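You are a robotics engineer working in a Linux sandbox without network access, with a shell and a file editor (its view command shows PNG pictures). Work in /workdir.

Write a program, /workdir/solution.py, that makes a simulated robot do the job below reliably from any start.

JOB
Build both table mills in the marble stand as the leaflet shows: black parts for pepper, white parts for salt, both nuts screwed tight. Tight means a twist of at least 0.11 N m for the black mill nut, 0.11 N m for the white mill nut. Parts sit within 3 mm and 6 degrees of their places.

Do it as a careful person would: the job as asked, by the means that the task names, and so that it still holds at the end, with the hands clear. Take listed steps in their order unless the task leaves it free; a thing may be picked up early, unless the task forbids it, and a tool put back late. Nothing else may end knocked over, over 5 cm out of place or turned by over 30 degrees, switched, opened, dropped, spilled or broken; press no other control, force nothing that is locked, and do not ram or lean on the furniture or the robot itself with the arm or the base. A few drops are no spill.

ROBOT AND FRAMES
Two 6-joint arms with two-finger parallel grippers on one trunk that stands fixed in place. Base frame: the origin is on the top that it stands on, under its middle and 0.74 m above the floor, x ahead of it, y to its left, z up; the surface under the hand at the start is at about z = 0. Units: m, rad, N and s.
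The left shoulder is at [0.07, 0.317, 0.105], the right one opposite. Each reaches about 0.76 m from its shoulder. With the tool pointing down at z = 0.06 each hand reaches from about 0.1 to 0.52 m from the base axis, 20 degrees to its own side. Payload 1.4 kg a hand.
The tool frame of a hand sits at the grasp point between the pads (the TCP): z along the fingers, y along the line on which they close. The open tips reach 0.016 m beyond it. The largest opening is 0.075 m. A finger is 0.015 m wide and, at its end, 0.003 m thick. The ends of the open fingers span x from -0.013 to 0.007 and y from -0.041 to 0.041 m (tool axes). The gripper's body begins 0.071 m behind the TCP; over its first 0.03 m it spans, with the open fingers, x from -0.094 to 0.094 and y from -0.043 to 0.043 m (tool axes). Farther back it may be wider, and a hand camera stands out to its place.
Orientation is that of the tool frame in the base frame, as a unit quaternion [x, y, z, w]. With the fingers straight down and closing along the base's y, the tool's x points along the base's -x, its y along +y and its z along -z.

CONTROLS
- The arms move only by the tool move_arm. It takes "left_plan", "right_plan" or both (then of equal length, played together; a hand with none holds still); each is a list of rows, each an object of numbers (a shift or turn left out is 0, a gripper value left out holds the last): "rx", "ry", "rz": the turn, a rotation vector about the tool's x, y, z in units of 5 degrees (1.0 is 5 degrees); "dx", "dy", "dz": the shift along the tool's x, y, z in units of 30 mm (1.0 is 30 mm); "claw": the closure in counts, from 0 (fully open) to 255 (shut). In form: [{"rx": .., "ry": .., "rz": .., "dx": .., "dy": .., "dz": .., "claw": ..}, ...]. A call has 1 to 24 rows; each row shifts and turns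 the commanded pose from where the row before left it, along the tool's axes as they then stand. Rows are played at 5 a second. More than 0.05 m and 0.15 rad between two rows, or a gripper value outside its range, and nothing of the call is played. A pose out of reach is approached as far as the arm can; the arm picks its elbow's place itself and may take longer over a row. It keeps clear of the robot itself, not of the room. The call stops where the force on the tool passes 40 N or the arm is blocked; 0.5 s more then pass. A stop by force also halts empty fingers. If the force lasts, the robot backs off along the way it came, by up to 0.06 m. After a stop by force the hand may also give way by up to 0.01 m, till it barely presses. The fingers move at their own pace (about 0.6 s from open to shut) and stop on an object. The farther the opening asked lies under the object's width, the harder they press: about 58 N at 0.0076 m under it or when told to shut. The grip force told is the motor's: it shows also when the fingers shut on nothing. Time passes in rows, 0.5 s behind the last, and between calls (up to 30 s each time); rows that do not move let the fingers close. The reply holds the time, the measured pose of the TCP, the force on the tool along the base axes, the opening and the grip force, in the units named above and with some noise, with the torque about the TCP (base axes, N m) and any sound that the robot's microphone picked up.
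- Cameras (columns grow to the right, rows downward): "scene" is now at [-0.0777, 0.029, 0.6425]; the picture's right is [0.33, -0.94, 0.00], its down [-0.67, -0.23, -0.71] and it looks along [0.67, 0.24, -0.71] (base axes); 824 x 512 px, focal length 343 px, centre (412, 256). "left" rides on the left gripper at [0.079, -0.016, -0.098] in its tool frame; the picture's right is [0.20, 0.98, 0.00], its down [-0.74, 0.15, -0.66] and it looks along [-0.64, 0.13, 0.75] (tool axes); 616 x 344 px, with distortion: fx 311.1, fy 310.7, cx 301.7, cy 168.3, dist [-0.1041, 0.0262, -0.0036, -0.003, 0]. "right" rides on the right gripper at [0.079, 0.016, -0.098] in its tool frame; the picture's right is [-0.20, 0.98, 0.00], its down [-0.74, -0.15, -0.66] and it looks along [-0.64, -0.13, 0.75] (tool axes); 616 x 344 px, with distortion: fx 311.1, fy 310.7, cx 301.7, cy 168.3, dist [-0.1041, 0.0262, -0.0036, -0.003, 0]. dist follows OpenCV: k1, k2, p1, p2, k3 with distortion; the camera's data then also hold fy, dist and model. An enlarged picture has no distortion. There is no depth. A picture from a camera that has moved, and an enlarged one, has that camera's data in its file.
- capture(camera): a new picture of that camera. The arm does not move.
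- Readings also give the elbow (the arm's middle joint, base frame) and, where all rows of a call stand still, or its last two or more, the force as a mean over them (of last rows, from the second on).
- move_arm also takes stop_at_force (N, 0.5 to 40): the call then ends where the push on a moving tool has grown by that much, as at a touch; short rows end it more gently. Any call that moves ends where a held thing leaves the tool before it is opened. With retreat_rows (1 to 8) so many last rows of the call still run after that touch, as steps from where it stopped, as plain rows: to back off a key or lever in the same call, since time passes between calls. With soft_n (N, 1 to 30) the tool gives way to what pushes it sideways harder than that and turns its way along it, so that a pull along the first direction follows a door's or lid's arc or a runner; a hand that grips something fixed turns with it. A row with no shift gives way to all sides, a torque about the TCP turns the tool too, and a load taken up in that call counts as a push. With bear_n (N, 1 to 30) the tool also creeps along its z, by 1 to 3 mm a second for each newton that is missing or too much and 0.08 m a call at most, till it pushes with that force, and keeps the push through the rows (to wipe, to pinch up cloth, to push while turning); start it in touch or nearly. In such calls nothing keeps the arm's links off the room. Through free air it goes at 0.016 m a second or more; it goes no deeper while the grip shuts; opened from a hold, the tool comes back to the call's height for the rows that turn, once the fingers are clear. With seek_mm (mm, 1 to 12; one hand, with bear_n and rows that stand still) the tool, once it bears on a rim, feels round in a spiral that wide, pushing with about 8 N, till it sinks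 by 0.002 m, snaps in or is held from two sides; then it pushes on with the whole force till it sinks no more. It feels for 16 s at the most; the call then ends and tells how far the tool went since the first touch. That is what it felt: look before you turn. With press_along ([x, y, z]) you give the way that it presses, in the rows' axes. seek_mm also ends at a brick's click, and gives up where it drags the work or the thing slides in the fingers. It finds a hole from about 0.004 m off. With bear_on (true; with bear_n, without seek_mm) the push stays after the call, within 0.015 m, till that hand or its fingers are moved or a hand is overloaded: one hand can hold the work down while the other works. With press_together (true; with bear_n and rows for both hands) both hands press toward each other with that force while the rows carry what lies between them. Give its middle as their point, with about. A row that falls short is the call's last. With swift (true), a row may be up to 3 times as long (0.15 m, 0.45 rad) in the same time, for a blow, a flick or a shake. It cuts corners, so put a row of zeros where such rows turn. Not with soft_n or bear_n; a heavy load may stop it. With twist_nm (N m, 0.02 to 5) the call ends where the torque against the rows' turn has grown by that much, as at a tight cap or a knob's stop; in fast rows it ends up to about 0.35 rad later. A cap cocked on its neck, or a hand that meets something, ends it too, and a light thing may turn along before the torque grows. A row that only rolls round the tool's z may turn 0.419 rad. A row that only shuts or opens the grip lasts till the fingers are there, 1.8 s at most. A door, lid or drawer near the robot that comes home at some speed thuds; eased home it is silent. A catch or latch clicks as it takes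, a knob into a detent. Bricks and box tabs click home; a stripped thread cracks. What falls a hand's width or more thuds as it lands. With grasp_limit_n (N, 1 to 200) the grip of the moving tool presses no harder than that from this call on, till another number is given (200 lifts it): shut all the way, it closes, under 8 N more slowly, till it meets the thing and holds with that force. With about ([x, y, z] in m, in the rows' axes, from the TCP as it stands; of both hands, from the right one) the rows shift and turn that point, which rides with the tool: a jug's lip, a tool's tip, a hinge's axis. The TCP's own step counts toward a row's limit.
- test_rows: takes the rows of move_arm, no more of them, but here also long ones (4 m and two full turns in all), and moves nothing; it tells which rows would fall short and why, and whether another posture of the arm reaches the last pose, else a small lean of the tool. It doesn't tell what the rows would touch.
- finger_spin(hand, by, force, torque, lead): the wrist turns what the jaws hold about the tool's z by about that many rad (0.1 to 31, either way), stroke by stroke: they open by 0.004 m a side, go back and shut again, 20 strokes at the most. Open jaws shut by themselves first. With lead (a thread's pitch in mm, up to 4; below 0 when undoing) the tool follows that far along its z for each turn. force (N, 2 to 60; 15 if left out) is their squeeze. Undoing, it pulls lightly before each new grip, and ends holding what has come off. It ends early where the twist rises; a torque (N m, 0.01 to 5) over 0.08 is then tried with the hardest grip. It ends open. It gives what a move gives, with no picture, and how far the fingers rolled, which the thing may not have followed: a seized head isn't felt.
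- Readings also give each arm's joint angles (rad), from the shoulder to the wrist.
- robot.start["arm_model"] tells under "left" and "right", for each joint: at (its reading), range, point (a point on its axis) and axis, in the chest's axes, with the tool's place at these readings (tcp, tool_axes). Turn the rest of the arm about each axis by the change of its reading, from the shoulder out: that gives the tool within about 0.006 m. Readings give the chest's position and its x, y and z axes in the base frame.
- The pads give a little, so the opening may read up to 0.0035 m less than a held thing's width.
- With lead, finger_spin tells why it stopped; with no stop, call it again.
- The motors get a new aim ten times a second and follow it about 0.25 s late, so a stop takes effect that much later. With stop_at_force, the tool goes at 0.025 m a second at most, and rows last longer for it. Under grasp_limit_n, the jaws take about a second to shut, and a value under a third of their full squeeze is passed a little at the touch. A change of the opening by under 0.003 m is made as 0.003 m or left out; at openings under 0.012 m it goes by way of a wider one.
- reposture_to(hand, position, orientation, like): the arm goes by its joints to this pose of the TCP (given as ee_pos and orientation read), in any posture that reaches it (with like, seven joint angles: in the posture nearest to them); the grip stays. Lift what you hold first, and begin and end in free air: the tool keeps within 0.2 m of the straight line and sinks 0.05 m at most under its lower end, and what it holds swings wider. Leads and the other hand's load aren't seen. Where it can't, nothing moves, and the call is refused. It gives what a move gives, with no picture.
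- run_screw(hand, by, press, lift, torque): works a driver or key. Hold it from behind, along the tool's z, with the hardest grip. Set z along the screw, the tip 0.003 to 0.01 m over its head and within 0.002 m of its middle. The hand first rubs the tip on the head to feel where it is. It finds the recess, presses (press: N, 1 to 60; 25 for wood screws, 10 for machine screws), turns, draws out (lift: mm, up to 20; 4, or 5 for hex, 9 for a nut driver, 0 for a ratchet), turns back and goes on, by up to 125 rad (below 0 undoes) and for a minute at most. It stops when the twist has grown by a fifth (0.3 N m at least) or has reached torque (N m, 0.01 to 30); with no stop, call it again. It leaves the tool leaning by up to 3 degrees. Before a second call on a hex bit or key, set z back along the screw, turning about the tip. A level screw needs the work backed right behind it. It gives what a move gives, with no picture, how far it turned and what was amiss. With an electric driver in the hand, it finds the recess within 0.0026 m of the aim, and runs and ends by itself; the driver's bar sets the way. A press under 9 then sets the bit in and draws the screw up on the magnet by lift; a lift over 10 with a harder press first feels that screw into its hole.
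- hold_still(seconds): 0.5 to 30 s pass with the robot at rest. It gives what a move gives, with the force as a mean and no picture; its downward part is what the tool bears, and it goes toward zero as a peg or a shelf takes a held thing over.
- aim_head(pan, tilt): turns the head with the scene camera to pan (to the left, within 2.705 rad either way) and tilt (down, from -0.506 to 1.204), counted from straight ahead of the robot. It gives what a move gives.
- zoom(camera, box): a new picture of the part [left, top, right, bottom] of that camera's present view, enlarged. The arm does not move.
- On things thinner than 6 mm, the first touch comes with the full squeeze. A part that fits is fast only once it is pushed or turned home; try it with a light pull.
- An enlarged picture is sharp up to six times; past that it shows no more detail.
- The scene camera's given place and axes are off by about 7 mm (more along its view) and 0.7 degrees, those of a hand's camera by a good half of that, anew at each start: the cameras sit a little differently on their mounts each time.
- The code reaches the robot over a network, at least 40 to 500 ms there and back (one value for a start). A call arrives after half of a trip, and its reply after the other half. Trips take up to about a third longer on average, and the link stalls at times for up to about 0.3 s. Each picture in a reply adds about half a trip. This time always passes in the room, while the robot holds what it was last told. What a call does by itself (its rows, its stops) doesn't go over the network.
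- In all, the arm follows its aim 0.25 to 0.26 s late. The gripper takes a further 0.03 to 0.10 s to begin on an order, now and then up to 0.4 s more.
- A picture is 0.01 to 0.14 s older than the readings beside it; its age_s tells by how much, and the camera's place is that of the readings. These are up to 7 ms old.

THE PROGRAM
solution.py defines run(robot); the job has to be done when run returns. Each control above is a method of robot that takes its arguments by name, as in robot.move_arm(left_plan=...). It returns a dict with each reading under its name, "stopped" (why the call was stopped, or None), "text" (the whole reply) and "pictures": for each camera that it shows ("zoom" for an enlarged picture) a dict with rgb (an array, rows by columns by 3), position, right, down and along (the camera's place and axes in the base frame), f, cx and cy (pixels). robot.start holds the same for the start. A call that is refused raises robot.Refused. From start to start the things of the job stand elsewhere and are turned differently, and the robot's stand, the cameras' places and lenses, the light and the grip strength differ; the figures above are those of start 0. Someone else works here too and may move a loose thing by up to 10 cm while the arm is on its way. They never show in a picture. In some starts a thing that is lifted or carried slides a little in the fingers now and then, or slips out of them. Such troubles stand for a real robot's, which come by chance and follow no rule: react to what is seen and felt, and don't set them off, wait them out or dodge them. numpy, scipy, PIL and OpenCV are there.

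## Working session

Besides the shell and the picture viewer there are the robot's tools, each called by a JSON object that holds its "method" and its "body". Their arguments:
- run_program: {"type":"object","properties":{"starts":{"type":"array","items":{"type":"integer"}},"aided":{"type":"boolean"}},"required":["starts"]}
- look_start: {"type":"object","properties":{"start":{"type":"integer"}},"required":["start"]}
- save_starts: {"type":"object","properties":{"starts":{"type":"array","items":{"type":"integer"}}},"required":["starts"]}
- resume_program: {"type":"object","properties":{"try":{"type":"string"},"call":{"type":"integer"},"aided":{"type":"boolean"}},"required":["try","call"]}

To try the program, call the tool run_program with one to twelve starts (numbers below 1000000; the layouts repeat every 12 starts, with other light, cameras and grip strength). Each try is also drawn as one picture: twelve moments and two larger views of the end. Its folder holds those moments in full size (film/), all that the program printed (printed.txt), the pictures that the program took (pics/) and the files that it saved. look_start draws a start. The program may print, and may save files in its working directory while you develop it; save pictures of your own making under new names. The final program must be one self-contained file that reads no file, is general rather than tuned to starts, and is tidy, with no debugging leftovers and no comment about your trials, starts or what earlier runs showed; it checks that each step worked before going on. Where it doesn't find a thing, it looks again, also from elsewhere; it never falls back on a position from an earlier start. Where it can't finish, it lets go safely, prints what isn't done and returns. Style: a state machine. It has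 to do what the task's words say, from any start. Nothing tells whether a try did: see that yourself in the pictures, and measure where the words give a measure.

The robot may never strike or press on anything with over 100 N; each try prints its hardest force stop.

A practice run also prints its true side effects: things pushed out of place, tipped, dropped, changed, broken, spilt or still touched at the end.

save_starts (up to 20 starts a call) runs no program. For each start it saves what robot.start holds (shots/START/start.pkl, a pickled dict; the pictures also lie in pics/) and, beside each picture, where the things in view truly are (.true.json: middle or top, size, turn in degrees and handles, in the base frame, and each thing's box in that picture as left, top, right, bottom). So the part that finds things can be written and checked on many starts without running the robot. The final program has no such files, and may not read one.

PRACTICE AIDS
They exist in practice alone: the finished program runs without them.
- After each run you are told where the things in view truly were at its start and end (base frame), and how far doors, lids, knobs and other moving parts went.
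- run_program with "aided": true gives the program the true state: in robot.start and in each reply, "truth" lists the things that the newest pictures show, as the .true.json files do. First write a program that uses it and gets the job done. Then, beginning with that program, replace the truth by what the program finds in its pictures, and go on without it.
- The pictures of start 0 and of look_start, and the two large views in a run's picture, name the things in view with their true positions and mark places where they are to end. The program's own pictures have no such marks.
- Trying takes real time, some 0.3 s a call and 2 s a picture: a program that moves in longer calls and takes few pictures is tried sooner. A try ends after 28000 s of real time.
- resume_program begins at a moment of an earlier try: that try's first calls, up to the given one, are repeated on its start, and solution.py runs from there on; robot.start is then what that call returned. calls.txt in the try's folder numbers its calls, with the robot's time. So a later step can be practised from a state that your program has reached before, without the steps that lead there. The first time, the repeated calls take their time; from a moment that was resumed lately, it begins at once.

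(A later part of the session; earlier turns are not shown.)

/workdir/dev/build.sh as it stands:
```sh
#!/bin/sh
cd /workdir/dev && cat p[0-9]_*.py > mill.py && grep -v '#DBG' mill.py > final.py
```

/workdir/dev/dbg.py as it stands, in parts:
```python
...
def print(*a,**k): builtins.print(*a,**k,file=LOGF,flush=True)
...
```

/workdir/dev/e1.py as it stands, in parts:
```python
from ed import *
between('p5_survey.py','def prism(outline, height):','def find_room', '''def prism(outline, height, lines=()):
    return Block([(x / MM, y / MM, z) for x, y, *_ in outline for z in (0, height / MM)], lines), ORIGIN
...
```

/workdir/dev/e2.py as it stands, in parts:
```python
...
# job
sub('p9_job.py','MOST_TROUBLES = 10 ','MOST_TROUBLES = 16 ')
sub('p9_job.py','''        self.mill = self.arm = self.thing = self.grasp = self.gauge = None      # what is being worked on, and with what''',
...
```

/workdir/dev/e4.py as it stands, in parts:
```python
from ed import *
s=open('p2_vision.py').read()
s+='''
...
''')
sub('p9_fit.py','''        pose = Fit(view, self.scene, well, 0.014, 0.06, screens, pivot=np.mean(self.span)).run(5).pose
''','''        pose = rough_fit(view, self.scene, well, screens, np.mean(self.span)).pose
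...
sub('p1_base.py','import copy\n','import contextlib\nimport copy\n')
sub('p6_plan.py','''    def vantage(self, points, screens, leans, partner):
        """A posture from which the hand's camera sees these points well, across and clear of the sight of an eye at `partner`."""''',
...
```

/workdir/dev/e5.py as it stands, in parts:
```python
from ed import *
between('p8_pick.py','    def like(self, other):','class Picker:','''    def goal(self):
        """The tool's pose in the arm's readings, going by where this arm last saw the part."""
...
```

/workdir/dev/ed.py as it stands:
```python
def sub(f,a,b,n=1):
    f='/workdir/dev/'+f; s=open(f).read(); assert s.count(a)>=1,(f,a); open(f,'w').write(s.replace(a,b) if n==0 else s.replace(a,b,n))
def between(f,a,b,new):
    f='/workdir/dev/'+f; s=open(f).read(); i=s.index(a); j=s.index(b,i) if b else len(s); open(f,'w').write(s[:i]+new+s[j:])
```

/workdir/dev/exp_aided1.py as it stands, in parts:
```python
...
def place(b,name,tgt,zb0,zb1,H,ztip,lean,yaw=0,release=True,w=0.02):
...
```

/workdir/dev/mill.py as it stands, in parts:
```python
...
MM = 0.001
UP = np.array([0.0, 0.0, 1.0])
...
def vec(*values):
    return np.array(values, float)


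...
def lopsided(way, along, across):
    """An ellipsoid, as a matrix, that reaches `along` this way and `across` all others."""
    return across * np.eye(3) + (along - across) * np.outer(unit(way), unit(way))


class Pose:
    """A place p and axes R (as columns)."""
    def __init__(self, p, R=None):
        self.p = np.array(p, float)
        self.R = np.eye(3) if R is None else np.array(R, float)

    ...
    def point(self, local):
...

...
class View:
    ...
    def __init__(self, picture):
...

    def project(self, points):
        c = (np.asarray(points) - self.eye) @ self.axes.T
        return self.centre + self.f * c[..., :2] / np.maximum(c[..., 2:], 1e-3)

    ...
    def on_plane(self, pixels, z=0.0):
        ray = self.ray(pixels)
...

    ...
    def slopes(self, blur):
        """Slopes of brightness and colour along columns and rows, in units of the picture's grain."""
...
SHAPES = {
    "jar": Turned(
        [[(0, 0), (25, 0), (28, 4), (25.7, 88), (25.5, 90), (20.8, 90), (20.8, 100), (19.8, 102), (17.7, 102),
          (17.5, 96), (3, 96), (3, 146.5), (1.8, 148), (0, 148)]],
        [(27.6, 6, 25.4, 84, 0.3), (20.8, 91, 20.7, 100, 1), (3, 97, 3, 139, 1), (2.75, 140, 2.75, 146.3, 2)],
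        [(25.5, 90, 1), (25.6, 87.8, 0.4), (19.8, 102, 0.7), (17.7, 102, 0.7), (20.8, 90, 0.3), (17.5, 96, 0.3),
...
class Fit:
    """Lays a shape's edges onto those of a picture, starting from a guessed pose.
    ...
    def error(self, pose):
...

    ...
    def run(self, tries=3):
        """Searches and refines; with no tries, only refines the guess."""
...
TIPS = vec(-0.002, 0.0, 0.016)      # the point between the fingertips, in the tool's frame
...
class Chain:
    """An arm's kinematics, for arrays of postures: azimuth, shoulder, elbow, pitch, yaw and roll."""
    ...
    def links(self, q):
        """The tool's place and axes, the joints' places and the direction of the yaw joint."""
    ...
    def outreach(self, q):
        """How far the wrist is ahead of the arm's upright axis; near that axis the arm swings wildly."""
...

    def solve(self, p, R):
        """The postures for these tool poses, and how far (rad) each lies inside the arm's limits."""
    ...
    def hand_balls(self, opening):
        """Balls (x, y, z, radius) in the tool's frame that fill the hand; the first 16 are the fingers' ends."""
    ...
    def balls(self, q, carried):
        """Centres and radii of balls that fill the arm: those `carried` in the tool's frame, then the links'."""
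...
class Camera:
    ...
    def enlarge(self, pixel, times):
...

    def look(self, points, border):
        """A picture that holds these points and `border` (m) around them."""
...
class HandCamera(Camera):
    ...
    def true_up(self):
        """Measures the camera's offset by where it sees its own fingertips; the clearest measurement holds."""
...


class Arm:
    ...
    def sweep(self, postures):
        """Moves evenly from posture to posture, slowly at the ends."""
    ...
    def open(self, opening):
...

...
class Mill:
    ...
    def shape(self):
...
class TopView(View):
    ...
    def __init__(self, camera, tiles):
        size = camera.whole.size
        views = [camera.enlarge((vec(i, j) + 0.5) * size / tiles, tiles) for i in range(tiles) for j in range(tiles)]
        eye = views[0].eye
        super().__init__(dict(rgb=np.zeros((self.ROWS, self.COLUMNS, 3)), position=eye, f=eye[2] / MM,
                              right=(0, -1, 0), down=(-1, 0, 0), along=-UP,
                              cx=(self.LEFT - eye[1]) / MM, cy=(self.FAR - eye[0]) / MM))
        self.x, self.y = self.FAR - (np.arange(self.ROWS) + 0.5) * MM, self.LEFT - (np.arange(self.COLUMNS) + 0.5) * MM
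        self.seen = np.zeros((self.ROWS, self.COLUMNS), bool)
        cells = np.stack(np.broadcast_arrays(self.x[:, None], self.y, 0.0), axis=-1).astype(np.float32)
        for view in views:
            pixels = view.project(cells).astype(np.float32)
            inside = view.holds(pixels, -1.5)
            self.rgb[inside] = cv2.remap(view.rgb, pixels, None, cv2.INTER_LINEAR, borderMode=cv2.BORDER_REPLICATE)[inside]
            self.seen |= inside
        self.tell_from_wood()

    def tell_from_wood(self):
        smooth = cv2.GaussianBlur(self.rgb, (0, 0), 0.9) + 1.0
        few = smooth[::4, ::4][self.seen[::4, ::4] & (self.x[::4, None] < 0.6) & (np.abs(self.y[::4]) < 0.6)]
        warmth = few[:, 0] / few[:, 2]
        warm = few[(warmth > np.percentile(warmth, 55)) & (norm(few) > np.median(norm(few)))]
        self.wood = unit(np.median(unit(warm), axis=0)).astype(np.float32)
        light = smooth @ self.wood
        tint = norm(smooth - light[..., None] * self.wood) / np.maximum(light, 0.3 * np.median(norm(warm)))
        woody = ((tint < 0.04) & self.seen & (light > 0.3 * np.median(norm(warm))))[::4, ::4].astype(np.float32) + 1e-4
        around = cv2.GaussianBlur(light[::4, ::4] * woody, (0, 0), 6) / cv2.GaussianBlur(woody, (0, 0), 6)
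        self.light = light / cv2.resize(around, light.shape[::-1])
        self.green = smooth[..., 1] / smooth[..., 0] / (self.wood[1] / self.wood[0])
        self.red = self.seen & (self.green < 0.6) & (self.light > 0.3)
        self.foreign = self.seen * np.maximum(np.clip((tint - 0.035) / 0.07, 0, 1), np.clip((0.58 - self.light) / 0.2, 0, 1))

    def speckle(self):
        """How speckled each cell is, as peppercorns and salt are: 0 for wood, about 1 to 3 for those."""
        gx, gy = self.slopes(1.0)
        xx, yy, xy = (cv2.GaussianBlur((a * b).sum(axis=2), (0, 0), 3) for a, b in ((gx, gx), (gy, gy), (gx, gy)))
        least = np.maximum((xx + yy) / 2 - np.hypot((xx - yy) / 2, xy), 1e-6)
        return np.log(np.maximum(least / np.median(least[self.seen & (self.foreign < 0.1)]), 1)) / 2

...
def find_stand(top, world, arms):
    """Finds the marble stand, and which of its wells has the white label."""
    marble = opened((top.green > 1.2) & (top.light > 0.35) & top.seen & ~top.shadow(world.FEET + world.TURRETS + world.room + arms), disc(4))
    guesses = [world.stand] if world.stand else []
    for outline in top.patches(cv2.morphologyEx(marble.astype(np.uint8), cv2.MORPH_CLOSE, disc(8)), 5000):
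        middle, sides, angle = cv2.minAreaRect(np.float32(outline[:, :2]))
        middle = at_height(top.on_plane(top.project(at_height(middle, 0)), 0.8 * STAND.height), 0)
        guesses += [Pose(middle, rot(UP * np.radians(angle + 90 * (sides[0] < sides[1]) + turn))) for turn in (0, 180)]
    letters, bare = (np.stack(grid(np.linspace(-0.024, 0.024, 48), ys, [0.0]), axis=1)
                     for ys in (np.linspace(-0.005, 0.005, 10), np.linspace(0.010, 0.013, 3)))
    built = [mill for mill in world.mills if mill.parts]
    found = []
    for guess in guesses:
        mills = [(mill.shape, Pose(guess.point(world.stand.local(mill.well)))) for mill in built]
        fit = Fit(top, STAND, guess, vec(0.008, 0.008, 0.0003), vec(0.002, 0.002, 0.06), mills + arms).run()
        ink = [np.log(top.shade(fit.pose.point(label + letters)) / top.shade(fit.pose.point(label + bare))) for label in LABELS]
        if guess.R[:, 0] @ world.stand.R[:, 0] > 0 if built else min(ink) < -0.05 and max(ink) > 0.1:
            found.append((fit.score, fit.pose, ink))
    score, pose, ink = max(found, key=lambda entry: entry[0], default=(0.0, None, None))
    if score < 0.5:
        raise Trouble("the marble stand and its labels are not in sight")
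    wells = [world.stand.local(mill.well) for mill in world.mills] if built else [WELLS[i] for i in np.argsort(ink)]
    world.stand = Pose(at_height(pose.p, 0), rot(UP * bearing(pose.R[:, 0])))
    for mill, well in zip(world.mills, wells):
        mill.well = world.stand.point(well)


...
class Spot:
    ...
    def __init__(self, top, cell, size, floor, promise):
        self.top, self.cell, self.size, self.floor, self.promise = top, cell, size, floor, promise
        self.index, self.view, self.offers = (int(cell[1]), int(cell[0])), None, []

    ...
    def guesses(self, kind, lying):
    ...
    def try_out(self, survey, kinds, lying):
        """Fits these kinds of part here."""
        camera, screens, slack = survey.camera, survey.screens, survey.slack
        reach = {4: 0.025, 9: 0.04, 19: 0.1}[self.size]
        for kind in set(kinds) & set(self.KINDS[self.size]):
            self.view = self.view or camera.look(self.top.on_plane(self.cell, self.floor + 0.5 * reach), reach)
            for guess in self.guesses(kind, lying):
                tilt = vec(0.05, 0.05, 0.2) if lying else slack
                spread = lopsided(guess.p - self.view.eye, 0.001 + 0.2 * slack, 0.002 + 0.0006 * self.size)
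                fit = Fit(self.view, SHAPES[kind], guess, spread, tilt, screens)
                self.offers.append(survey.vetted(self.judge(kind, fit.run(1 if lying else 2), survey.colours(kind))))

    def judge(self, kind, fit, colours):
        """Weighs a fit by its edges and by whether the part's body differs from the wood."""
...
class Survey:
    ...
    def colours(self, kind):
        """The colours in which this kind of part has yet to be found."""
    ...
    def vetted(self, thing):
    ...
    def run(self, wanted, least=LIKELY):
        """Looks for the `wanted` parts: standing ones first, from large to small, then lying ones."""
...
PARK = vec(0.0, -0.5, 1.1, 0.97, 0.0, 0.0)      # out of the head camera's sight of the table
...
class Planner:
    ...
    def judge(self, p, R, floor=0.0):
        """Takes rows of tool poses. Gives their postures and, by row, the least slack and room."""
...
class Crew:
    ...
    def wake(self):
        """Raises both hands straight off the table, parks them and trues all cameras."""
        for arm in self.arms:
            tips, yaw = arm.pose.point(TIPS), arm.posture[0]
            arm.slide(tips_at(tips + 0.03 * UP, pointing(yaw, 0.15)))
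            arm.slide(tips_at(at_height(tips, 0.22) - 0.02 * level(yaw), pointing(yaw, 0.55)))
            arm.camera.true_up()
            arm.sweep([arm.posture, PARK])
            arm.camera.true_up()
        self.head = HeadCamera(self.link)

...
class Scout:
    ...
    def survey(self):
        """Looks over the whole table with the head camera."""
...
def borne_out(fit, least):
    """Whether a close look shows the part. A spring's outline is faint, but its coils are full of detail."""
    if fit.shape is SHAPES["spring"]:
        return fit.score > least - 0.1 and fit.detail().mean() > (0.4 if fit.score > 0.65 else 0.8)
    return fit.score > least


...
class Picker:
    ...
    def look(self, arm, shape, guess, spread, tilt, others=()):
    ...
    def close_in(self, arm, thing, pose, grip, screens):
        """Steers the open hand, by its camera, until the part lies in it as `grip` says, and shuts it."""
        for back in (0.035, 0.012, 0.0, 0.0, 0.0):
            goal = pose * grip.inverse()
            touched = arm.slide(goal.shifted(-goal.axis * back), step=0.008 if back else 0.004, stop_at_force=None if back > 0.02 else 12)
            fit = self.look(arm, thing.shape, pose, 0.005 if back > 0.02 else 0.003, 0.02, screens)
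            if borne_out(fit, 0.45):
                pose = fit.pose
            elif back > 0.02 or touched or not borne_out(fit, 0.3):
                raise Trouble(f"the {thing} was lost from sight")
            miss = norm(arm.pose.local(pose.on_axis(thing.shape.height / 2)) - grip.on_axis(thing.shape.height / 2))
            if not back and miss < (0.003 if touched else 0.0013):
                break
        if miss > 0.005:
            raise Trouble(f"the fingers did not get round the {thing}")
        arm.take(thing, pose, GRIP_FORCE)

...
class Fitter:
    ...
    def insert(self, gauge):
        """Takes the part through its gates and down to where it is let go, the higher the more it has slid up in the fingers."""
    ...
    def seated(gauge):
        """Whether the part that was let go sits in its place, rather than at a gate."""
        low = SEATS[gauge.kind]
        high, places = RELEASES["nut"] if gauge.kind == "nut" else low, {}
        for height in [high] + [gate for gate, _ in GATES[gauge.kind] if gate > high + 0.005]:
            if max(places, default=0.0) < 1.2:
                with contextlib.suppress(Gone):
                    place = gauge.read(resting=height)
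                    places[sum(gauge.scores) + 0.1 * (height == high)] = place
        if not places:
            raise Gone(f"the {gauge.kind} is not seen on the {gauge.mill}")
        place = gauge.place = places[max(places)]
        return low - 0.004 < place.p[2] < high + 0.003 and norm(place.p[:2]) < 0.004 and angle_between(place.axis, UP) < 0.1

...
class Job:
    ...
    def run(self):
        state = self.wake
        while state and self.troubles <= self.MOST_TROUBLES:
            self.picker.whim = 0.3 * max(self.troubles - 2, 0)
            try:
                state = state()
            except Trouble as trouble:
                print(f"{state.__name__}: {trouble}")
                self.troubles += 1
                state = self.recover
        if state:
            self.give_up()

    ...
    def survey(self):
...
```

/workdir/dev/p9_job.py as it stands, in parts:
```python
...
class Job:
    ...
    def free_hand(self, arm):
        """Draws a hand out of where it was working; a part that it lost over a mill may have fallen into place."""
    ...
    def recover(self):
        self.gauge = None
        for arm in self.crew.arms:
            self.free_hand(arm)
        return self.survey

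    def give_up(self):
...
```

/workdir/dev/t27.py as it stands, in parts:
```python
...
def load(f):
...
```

```bash
cd /workdir/dev; cat > /tmp/e.py <<'E'
from ed import *
f='p5_survey.py'
between(f,'''        size = camera.whole.size
        views = [''','''        self.tell_from_wood()''','''        size = camera.whole.size
        views = (camera.enlarge((vec(i, j) + 0.5) * size / tiles, tiles) for i in range(tiles) for j in range(tiles))
        first = next(views)
        eye = first.eye
        super().__init__(dict(rgb=np.zeros((self.ROWS, self.COLUMNS, 3), np.float32), position=eye, f=eye[2] / MM,
                              right=(0, -1, 0), down=(-1, 0, 0), along=-UP,
                              cx=(self.LEFT - eye[1]) / MM, cy=(self.FAR - eye[0]) / MM))
        self.x, self.y = self.FAR - (np.arange(self.ROWS) + 0.5) * MM, self.LEFT - (np.arange(self.COLUMNS) + 0.5) * MM
        self.seen = np.zeros((self.ROWS, self.COLUMNS), bool)
        for view in itertools.chain([first], views):
            self.lay_in(view)
''')
sub(f,'''    def tell_from_wood(self):''','''    def lay_in(self, view):
        lens = np.array([[view.f, 0, view.centre[0]], [0, view.f, view.centre[1]], [0, 0, 1]])
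        to_pixels = lens @ view.axes @ np.c_[(0, -MM, 0), (-MM, 0, 0), vec(self.x[0], self.y[0], 0) - view.eye]
        flat, inside = (cv2.warpPerspective(image, to_pixels, (self.COLUMNS, self.ROWS), borderMode=border,
                                            flags=cv2.INTER_LINEAR | cv2.WARP_INVERSE_MAP)
                        for image, border in ((view.rgb, cv2.BORDER_REPLICATE),
                                              (np.ones(view.rgb.shape[:2], np.float32), cv2.BORDER_CONSTANT)))
        ahead = (self.x[:, None] - view.eye[0]) * view.axes[2, 0] > view.eye[2] * view.axes[2, 2] - (self.y - view.eye[1]) * view.axes[2, 1]
        inside = (inside > 0) & ahead
        self.rgb[inside] = flat[inside]
        self.seen |= inside

    def tell_from_wood(self):''')
sub(f,"self.index, self.view, self.offers = (int(cell[1]), int(cell[0])), None, []","self.index, self.offers = (int(cell[1]), int(cell[0])), []")
sub(f,'''        for kind in set(kinds) & set(self.KINDS[self.size]):
            self.view = self.view or camera.look(self.top.on_plane(self.cell, self.floor + 0.5 * reach), reach)
            for guess in self.guesses(kind, lying):
                tilt = vec(0.05, 0.05, 0.2) if lying else slack
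                spread = lopsided(guess.p - self.view.eye, 0.001 + 0.2 * slack, 0.002 + 0.0006 * self.size)
                fit = Fit(self.view, SHAPES[kind], guess, spread, tilt, screens)
                self.offers.append(survey.vetted(self.judge(kind, fit.run(1 if lying else 2), survey.colours(kind))))
''','''        guesses = [(kind, guess) for kind in self.KINDS[self.size] if kind in kinds for guess in self.guesses(kind, lying)]
        view = guesses and camera.look(self.top.on_plane(self.cell, self.floor + 0.5 * reach), reach)
        for kind, guess in guesses:
            spread = lopsided(guess.p - view.eye, 0.001 + 0.2 * slack, 0.002 + 0.0006 * self.size)
            fit = Fit(view, SHAPES[kind], guess, spread, vec(0.05, 0.05, 0.2) if lying else slack, screens)
            self.offers.append(survey.vetted(self.judge(kind, fit.run(1 if lying else 2), survey.colours(kind))))
''')
sub(f,'''        gx, gy = self.slopes(1.0)
        xx, yy, xy = (cv2.GaussianBlur((a * b).sum(axis=2), (0, 0), 3) for a, b in ((gx, gx), (gy, gy), (gx, gy)))
''','''        gx, gy = self.slopes(1.0)
        self.forget()
        xx, yy, xy = (cv2.GaussianBlur(np.einsum("ijk,ijk->ij", a, b), (0, 0), 3) for a, b in ((gx, gx), (gy, gy), (gx, gy)))
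''')
sub(f,'''    score, pose, ink = max(found''','''    top.forget()
    score, pose, ink = max(found''')
sub('p2_vision.py','''    def project(self, points):''','''    def forget(self):
        """Frees the memory of the maps that were worked out."""
        self._cache.clear()

    def project(self, points):''')
f='p6_plan.py'
between(f,'''        """Raises both hands straight''','''        self.head = HeadCamera''','''        """Parks both arms, by a way that only draws them up and in, and trues all cameras."""
        for arm in self.arms:
            start = arm.posture
            raised = np.r_[start[0], PARK[1], start[2:]]
            arm.sweep([start, raised, np.r_[PARK[0], raised[1:]]])
            arm.camera.true_up()
            arm.sweep([arm.posture, PARK])
            arm.camera.true_up()
''')
E
PYTHONPATH=. python /tmp/e.py; sh build.sh; sed -n 1,40p p5_survey.py | head -5; python t41.py; python - <<'E'
import pickle,numpy as np
from mill import *
np.set_printoptions(precision=3,suppress=True,linewidth=170)
for s in (0,7):
    S=pickle.load(open(f'/workdir/shots/{s}/start.pkl','rb'))
    for n,side in (('left',1),('right',-1)):
        c=Chain(side); P=Pose(S[n+'_ee_pos'],Rotation.from_quat(S[n+'_orientation']).as_matrix()); q=c.solve(P.p,P.R)[0]; print(s,n,q)
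        r=np.r_[q[0],PARK[1],q[2:]]; W=[q,r,np.r_[0,r[1:]],PARK]
        for a,b in zip(W,W[1:]):
            Q=np.linspace(a,b,6); C,R=c.balls(Q,c.hand_balls(.075)); print('  ymax',(C[...,1]*side+R).max(1),'xmax',(C[...,0]+R).max(1),'zmin',(C[:,:-1,2]-R[:-1]).min(1),'xmin',(C[...,0]-R).min(),'out',c.outreach(Q).min())
        print('  tips',Pose(*c.links(W[2])[:2]).point(TIPS))
E
```

```text
# ---------------------------------------------------------------------------------- the survey

class TopView(View):
    """A camera's whole view, laid flat on the table in cells of 1 mm, and what in it is not wood."""
import peak 88 now 88 traced [0, 0] 0.7
loaded peak 176 now 163 traced [0, 0] 1.6
top peak 267 now 267 traced [36, 87] 2.2
stand peak 365 now 264 traced [36, 168] 3.2
survey peak 365 now 287 traced [39, 86] 3.4
board peak 365 now 287 traced [39, 89] 3.8
run peak 365 now 284 traced [39, 124] 47.1
[('steel crown', 0.84), ('steel crown', 0.81), ('white jar', 0.89), ('white nut', 0.92), ('black nut', 0.79), ('black cone', 0.84), ('black ring', 0.95), ('white cone', 0.89), ('white ring', 0.88), ('steel spring', 0.86), ('steel spring', 0.7), ('black jar', 0.67)] 56
changes peak 365 now 299 traced [39, 113] 47.4
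clutter peak 365 now 299 traced [39, 45] 47.7
grasps peak 365 now 236 traced [0, 39] 48.0
grasps peak 365 now 236 traced [0, 47] 48.5
push peak 365 now 276 traced [0, 94] 49.9
outlook peak 365 now 276 traced [0, 27] 50.0
0 left [1.029 0.022 1.769 1.346 0.006 1.025]
  ymax [0.637 0.618 0.596 0.576 0.562 0.546] xmax [0.278 0.266 0.253 0.238 0.226 0.216] zmin [0.117 0.129 0.128 0.126 0.124 0.121] xmin -0.04993222396160398 out 0.1466704251915924
  ymax [0.546 0.527 0.499 0.464 0.443 0.424] xmax [0.216 0.25  0.283 0.307 0.321 0.324] zmin [0.121 0.121 0.121 0.121 0.121 0.121] xmin -0.10156834219150959 out 0.14667042519159232
  ymax [0.424 0.405 0.383 0.381 0.377 0.369] xmax [0.324 0.329 0.329 0.327 0.317 0.3  ] zmin [0.121 0.121 0.121 0.121 0.121 0.121] xmin -0.10156834219150959 out 0.05622798756508106
  tips [0.279 0.337 0.235]
0 right [0.005 0.435 1.265 1.442 0.004 0.011]
  ymax [0.367 0.367 0.367 0.367 0.368 0.368] xmax [0.551 0.507 0.45  0.387 0.329 0.263] zmin [0.115 0.127 0.129 0.128 0.126 0.121] xmin -0.10156706419300646 out 0.07926880574601049
  ymax [0.368 0.368 0.368 0.368 0.368 0.369] xmax [0.263 0.263 0.263 0.263 0.263 0.263] zmin [0.121 0.121 0.121 0.121 0.121 0.121] xmin -0.10156834219150959 out 0.07926880574601046
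  ymax [0.369 0.369 0.369 0.369 0.369 0.369] xmax [0.263 0.277 0.288 0.296 0.3   0.3  ] zmin [0.121 0.121 0.121 0.121 0.121 0.121] xmin -0.10156834219150959 out 0.05622798756508106
  tips [ 0.261 -0.299  0.369]
7 left [-0.003  0.432  1.323  1.395 -0.004 -0.009]
  ymax [0.368 0.368 0.368 0.368 0.368 0.368] xmax [0.551 0.51  0.456 0.394 0.339 0.275] zmin [0.102 0.127 0.129 0.128 0.126 0.121] xmin -0.10156775499091131 out 0.09121978285906747
  ymax [0.368 0.368 0.368 0.368 0.369 0.369] xmax [0.275 0.275 0.275 0.275 0.275 0.275] zmin [0.121 0.121 0.121 0.121 0.121 0.121] xmin -0.10156834219150959 out 0.09121978285906747
  ymax [0.369 0.369 0.369 0.369 0.369 0.369] xmax [0.275 0.285 0.295 0.301 0.302 0.3  ] zmin [0.121 0.121 0.121 0.121 0.121 0.121] xmin -0.10156834219150959 out 0.05622798756508106
  tips [0.271 0.299 0.359]
7 right [0.003 0.436 1.268 1.432 0.008 0.011]
  ymax [0.367 0.367 0.367 0.367 0.367 0.368] xmax [0.552 0.508 0.451 0.389 0.331 0.264] zmin [0.114 0.127 0.129 0.128 0.126 0.121] xmin -0.10156770735536874 out 0.08020048969865658
  ymax [0.368 0.368 0.368 0.368 0.368 0.368] xmax [0.264 0.264 0.264 0.264 0.264 0.264] zmin [0.121 0.121 0.121 0.121 0.121 0.121] xmin -0.10156834219150959 out 0.08020048969865656
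  ymax [0.368 0.368 0.369 0.369 0.369 0.369] xmax [0.264 0.278 0.289 0.296 0.3   0.3  ] zmin [0.121 0.121 0.121 0.121 0.121 0.121] xmin -0.10156834219150959 out 0.05622798756508106
  tips [ 0.263 -0.298  0.37 ]
```

```bash
cd /workdir/dev; cat > /tmp/e.py <<'E'
from ed import *
sub('p6_plan.py',"raised = np.r_[start[0], PARK[1], start[2:]]","raised = start - vec(0, 0.5, 0, 0, 0, 0)")
f='p9_job.py'
sub(f,'''            self.free_hand(arm)
        return self.survey
''','''            self.free_hand(arm)
        return self.survey if self.crew.head else self.wake
''')
E
PYTHONPATH=. python /tmp/e.py; sh build.sh; cat g.sh; sh g.sh 034_start37 165 300 190; sh g.sh 034_start37 425 445 190;  sh g.sh 034_start40 270 290 190; sh g.sh 034_start42 97 125 190
```

```text
#!/bin/sh
# g.sh RUN from to [cols]: compact log between call numbers
awk -v a=$2 -v b=$3 '{n=$1; if($1=="stop"||$1=="look"||$1=="grip"||$1=="stroke"||$1=="recog"||$1=="!"||$1=="search"||$1=="peck")n=$2; gsub(/\[/,"",n); if(n+0>0)c=n+0; if(c>=a&&c<=b)print}' /workdir/runs/$1*/log.txt | sed 's/  */ /g; s/\[ /[/g; s/ \]/]/g; s/the force on the tool chan/F/' | cut -c1-${4:-150}
[169 t187 cpu46] PICK left steel spring [139.8 485.6 8.] lean 0.35 side 0.0 open 0.033 hold 0.011
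 recog 172 spring+1.0:0.72/0.70 spring+1.0:0.71/0.69 spring+0.0:0.52/0.48 spring-0.0:0.45/0.40 pale 0.94 det 1.39 off [13.5 -11.7 2.4]
 look 175 0.60 d1.1 [3.5 6. 60.6]
 look 177 0.55 d0.8 [2.4 2.5 37.9]
 look 179 0.60 d0.8 [-0.8 1.1 28.]
pick: the steel spring was lost from sight
[179 t200 cpu47] RECOVER
[180 t203 cpu47] SURVEY
 stand [312.8 384.6] -88.0 lack [] clutter 10 crs0.80 crs0.83 cow0.89 cob0.82 nuw0.90 nub0.82 rib0.89 riw0.94 sps0.76 sps0.72
[205 t207 cpu57] PICK left steel spring [376.5 202. 8.] lean 0.31 side 0.0 open 0.033 hold 0.011
 recog 208 spring+1.0:0.76/0.75 spring+1.0:0.76/0.74 spring+0.0:0.51/0.47 spring+0.0:0.44/0.40 pale 1.11 det 1.55 off [-8.7 2.7 -5.2]
 look 211 0.65 d1.4 [-1.3 -3. 62.6]
 look 213 0.50 d0.9 [0.1 -2. 39.9]
 look 215 0.44 d0.6 [1.3 -1.2 24.]
pick: the steel spring was lost from sight
[215 t237 cpu59] RECOVER
[216 t239 cpu59] SURVEY
 stand [312.8 384.6] -88.0 lack [] clutter 9 crs0.81 crs0.83 cow0.89 cob0.82 nuw0.90 nub0.82 rib0.89 riw0.95 sps0.76 sps0.72
[241 t244 cpu69] PICK left steel spring [376.5 202. 8.] lean 0.35 side 0.0 open 0.033 hold 0.011
 recog 244 spring+1.0:0.80/0.79 spring+1.0:0.79/0.78 spring+0.0:0.53/0.49 spring-0.0:0.42/0.37 pale 1.89 det 1.77 off [-6.5 -7.9 -4.1]
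 look 247 0.76 d1.5 [7. 3.7 60.2]
 look 249 0.72 d1.2 [4.4 -0. 38.1]
 look 251 0.75 d1.3 [2.3 1.4 25.7]
 look 253 0.73 d1.2 [2.1 0.3 24.3]
 look 255 0.76 d1.2 [1.8 -0.3 26.2]
 grip 258 [1.8 0. 26.2] -> [1.9 1.1 26.] [-0.3 -0. -0.9] w 0.0115 0.67
[258 t281 cpu71] DELIVER
 267 G [-3.8 5.2 179.2] 4.1 true [-4. 4. 178. 7. 0.] l[-1.7 6.3 177.3]0.63/0.61 r[-3.7 5.4 179.4]0.84/0.56 h0.68[-2.1 5.8 177.5] e[0.2 -0.1 174.2]
 271 G [-1.3 1.1 159.] 1.2 true [-2. 0. 159. 3. 0.] l[0.3 1.9 157.6]0.69/0.67 r[-1.4 1.1 159.1]0.90/0.55 h0.59[0.3 1.5 157.6] e[-0.4 0.9 159.7]
 275 G [0.2 -0.7 156.2] 0.8 true [0. -2. 156. 3. 0.] l[1.5 0. 154.9]0.72/0.64 r[0.1 -0.7 156.4]0.90/0.50 h0.58[1.4 -0.4 155.] e[0. -0.3 156.2]
 279 G [0.3 -0.7 142.] 1.4 true [0. -2. 142. 3. 0.] l[1.9 0.1 140.5]0.68/0.64 r[0.4 -0.5 142.2]0.93/0.56 h0.54[1.4 -0.4 140.5] e[0.5 0.5 142.5]
 peck 279 ok [0.4 -0.6] play 1.5 next [0.2 -0.2]
 283 G [0.6 -0.6 140.2] 0.6 true [1. -1. 140. 1. 0.] l[2.1 0.2 138.9]0.71/0.62 r[1.1 1. 140.1]0.93/0.57 h0.54[0.3 1.3 137.6] e[1. 0.1 138.8]
 peck 283 MISS [0.6 -0.5] play 0.7 next [-0.2 0.]
 287 G [-0.5 -0. 135.5] 2.1 true [-1. -1. 135. 1. 0.] l[1. 0.8 133.9]0.70/0.61 r[-0.3 0.2 135.7]0.92/0.54 h0.59[0.9 0.3 134.3] e[-0.2 -0.2 136.1]
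 peck 287 ok [-0.8 -0.1] play 0.7 next [-0.5 0.]
 292 G [1.8 0.9 92.] 3.0 true [0. -1. 96. 0. 0.] l[0.3 -0.2 96.]0.72/0.77 r[0.8 1.2 91.]0.73/0.72
[292 t328 cpu85] REGRIP
the spring of the pepper mill does not sit right
 look 294 0.71 d1.1 [-0.3 1. 58.3]
 look 296 0.68 d1.1 [-1.3 0.5 39.]
 look 298 0.75 d1.1 [-0. 1.1 29.8]
 look 300 0.69 d1.1 [-0.2 0.8 26.]
[427 t503 cpu123] PICK left white ring [414.1 468.8 12.] lean 0.35 side -0.0 open 0.054 hold 0.012
 recog 430 ring+1.0:0.89/0.95 ring+1.0:0.89/0.95 nut-1.0:0.54/0.53 nut+1.0:0.44/0.42 pale 1.6 det 0.41 off [-4.7 -8. -2.9]
 look 433 0.19 d0.0 [-6.1 5. 57.4]
pick: the white ring was lost from sight
[433 t512 cpu123] RECOVER
[434 t515 cpu123] SURVEY
 stand [312.8 384.7] -88.0 lack [] clutter 10 crs0.83 crs0.81 cow0.90 cob0.82 nuw0.90 nub0.83 riw0.97
[272 t256 cpu57] PICK left steel spring [414.3 416.2 8.] lean 0.35 side -0.0 open 0.033 hold 0.011
 recog 275 spring+1.0:0.85/0.84 spring+1.0:0.85/0.84 spring+0.0:0.65/0.63 spring+0.1:0.57/0.54 pale 1.03 det 2.02 off [-0. -11.8 -4.3]
 look 278 0.17 d0.1 [-2.1 -5.9 62.9]
pick: the steel spring was lost from sight
[278 t265 cpu59] RECOVER
[279 t267 cpu59] SURVEY
 stand [339.4 268.4] -91.0 lack [] clutter 10 crs0.83 crs0.84 nub0.80 cow0.82 nuw0.84 rib0.82 riw0.93 sps0.83 cob0.85
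[99 t113 cpu38] PICK left black jar [456. -120.3 74.] lean 0.58 side -0.0 open 0.075 hold 0.076
 recog 102 jar+1.0:0.74/0.81 jar+1.0:0.72/0.79 pale 0.37 det 0.53 off [-1.6 -2.5 1.9]
 look 105 0.74 d0.6 [34.7 0.7 117.2]
 look 107 0.76 d0.5 [42.2 1.4 91.]
 look 109 0.78 d0.6 [39.7 0.7 77.5]
 look 111 0.79 d0.6 [39.5 -0.3 77.2]
 look 113 0.78 d0.5 [43.9 0.6 82.6]
pick: the fingers did not get round the black jar
[113 t129 cpu39] RECOVER
[114 t132 cpu39] SURVEY
 stand [394.7 280.9] 92.0 lack [] clutter 7 crs0.84 crs0.86 nuw0.91 nub0.80 cow0.89 cob0.87 riw0.98 rib0.95 sps0.86 sps0.74 jab0.78
```

```bash
cd /workdir/dev; sh g.sh 034_start45 865 960 230 | grep -v " G " | head -40; grep -h "recog" ../runs/034_*/log.txt | awk '{print $3}' | sed 's/[+-].*:/ /; s/\/.*//' | sort | awk '{a[$1]=a[$1]" "$2} END{for(k in a)print k,a[k]}'
```

```text
[867 t1348 cpu163] PICK right white nut [116.1 209.5 8.5] lean 0.72 side 0.01 open 0.038 hold 0.005
 recog 871 nut+1.0:0.88/0.90 nut+1.0:0.88/0.89 nut-1.0:0.62/0.63 pale 1.73 det 0.83 off [-5.7 8. 16.8]
 refused 877 rl
[877 t1365 cpu165] PICK right white nut [116.1 209.5 8.5] lean 0.59 side -0.18 open 0.038 hold 0.006
 recog 881 nut+1.0:0.76/0.77 nut+1.0:0.76/0.76 nut-1.0:0.59/0.59 nut-0.1:0.46/0.44 pale 1.88 det 0.64 off [-5.5 12.9 17.1]
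 look 884 0.75 d0.5 [3.4 0.2 56.5]
 look 886 0.79 d0.4 [-0. 2.5 35.2]
 look 888 0.79 d0.3 [2.2 2. 24.4]
 ! 889 ["right hand out of reach, approached as far as the arm can: row 1 (row 1: the arm would meet the robot's body; short by 0.004 m and 0.017 rad)"]
 look 890 0.80 d0.3 [2. 1.8 24.4]
 ! 891 ["right hand out of reach, approached as far as the arm can: row 1 (row 1: the arm would meet the robot's body; short by 0.003 m and 0.017 rad)"]
 look 892 0.79 d0.3 [2. 1.7 24.2]
 grip 896 [2. 0. 24.3] -> [0.5 0.3 23.8] [-0.6 -0. -0.8] w 0.0253 0.45
[896 t1392 cpu167] DELIVER
 grip 899 [0.5 0.3 23.8] -> [0.5 0.3 23.8] [-0.6 -0. -0.8] w 0.0253 None
 stop 901 row 5 (right hand): the force on t [-0.6 1.2 1.2]
[903 t1407 cpu168] SURVEY
 stand [331.2 273.3] -88.0 lack [] clutter 11 nuw0.87
[919 t1426 cpu173] PICK left white nut [266. 28.3 8.5] lean 0.35 side 0.0 open 0.046 hold 0.005
 recog 922 nut+1.0:0.90/0.92 nut+1.0:0.83/0.84 nut-1.0:0.62/0.63 pale 1.85 det 1.03 off [-9.7 -11.1 6.9]
 look 925 0.81 d0.8 [-1.3 0.9 56.]
 look 927 0.72 d0.6 [0.8 1.9 32.3]
 look 929 0.83 d0.6 [-2.6 0.7 22.6]
 look 931 0.80 d0.6 [-0.1 0.4 20.1]
 grip 934 [-0.1 0. 20.1] -> [-0.9 -0. 19.9] [-0.3 -0. -0.9] w 0.0249 0.84
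[934 t1447 cpu174] DELIVER
 peck 959 ok [0.7 -0.5] play 1.2 next [0.2 -0.2]
jar  0.72 0.72 0.73 0.73 0.74 0.74 0.75 0.76 0.76 0.77 0.78 0.79 0.79 0.79 0.80 0.81 0.81 0.83 0.83 0.83
crown  0.74 0.76 0.78 0.78 0.79 0.79 0.80 0.80 0.81 0.81 0.81 0.83 0.84 0.86 0.87 0.88 0.88 0.89 0.91
nut  0.76 0.76 0.77 0.78 0.80 0.81 0.81 0.82 0.83 0.83 0.83 0.85 0.85 0.87 0.87 0.88 0.88 0.90 0.90 0.98
ring  0.82 0.87 0.87 0.89 0.90 0.90 0.91 0.91 0.92 0.92 0.92 0.93 0.94 0.94 0.95 0.96 0.97 0.98 0.99
cone  0.76 0.77 0.78 0.79 0.79 0.81 0.81 0.82 0.83 0.84 0.85 0.85 0.87 0.88 0.88 0.91
spring  0.67 0.68 0.69 0.71 0.72 0.72 0.72 0.74 0.76 0.76 0.76 0.76 0.77 0.77 0.77 0.78 0.79 0.80 0.83 0.85
```

```bash
cd /workdir/dev; cat > /tmp/e.py <<'E'
from ed import *
f='p8_pick.py'
sub(f,"(0.4 if fit.score > 0.65 else 0.8)","(0.4 if fit.score > least + 0.1 else 0.8)")
sub(f,"miss < (0.003 if touched else 0.0013)","miss < (0.003 if touched or thing.shape.radius > 0.02 else 0.0013)")
sub('p9_fit.py',"low - 0.004 < place.p[2]","low - 0.007 < place.p[2]")
f='p9_job.py'
sub(f,'''            except Trouble as trouble:
                print(f"{state.__name__}: {trouble}")
''','''            except (Trouble, ValueError, IndexError) as trouble:        # the latter two: a picture left nothing to reckon with
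                if not isinstance(trouble, Trouble): print(__import__("traceback").format_exc())  #DBG
                print(f"{state.__name__}: {trouble}")
''')
E
PYTHONPATH=. python /tmp/e.py; sh build.sh; python -c "
import numpy as np; print(np.linalg.LinAlgError.__mro__)
from scipy.spatial import QhullError; print(QhullError.__mro__)
import cv2; print(cv2.error.__mro__)"
cat > stub_inject.py <<'E'
import sys; sys.path.insert(0,'/workdir/dev')
import mill, dbg, traceback, resource
dbg.OPT.update(pkl=False,snap=True,cap=2400,drop={k:.3 for k in mill.STEPS},most={k:1 for k in mill.STEPS},only_to_mill=False,share=(.1,1.))
def run(robot):
    try: mill.run(robot)
    except Exception as e: dbg.print(traceback.format_exc()); print(repr(e))
    finally: dbg.print(dbg.now(),resource.getrusage(resource.RUSAGE_SELF).ru_maxrss//1024,'MB END')
E
cp stub_inject.py ../solution.py
```

```text
(<class 'numpy.linalg.LinAlgError'>, <class 'ValueError'>, <class 'Exception'>, <class 'BaseException'>, <class 'object'>)
(<class 'scipy.spatial._qhull.QhullError'>, <class 'RuntimeError'>, <class 'Exception'>, <class 'BaseException'>, <class 'object'>)
(<class 'cv2.error'>, <class 'Exception'>, <class 'BaseException'>, <class 'object'>)
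```

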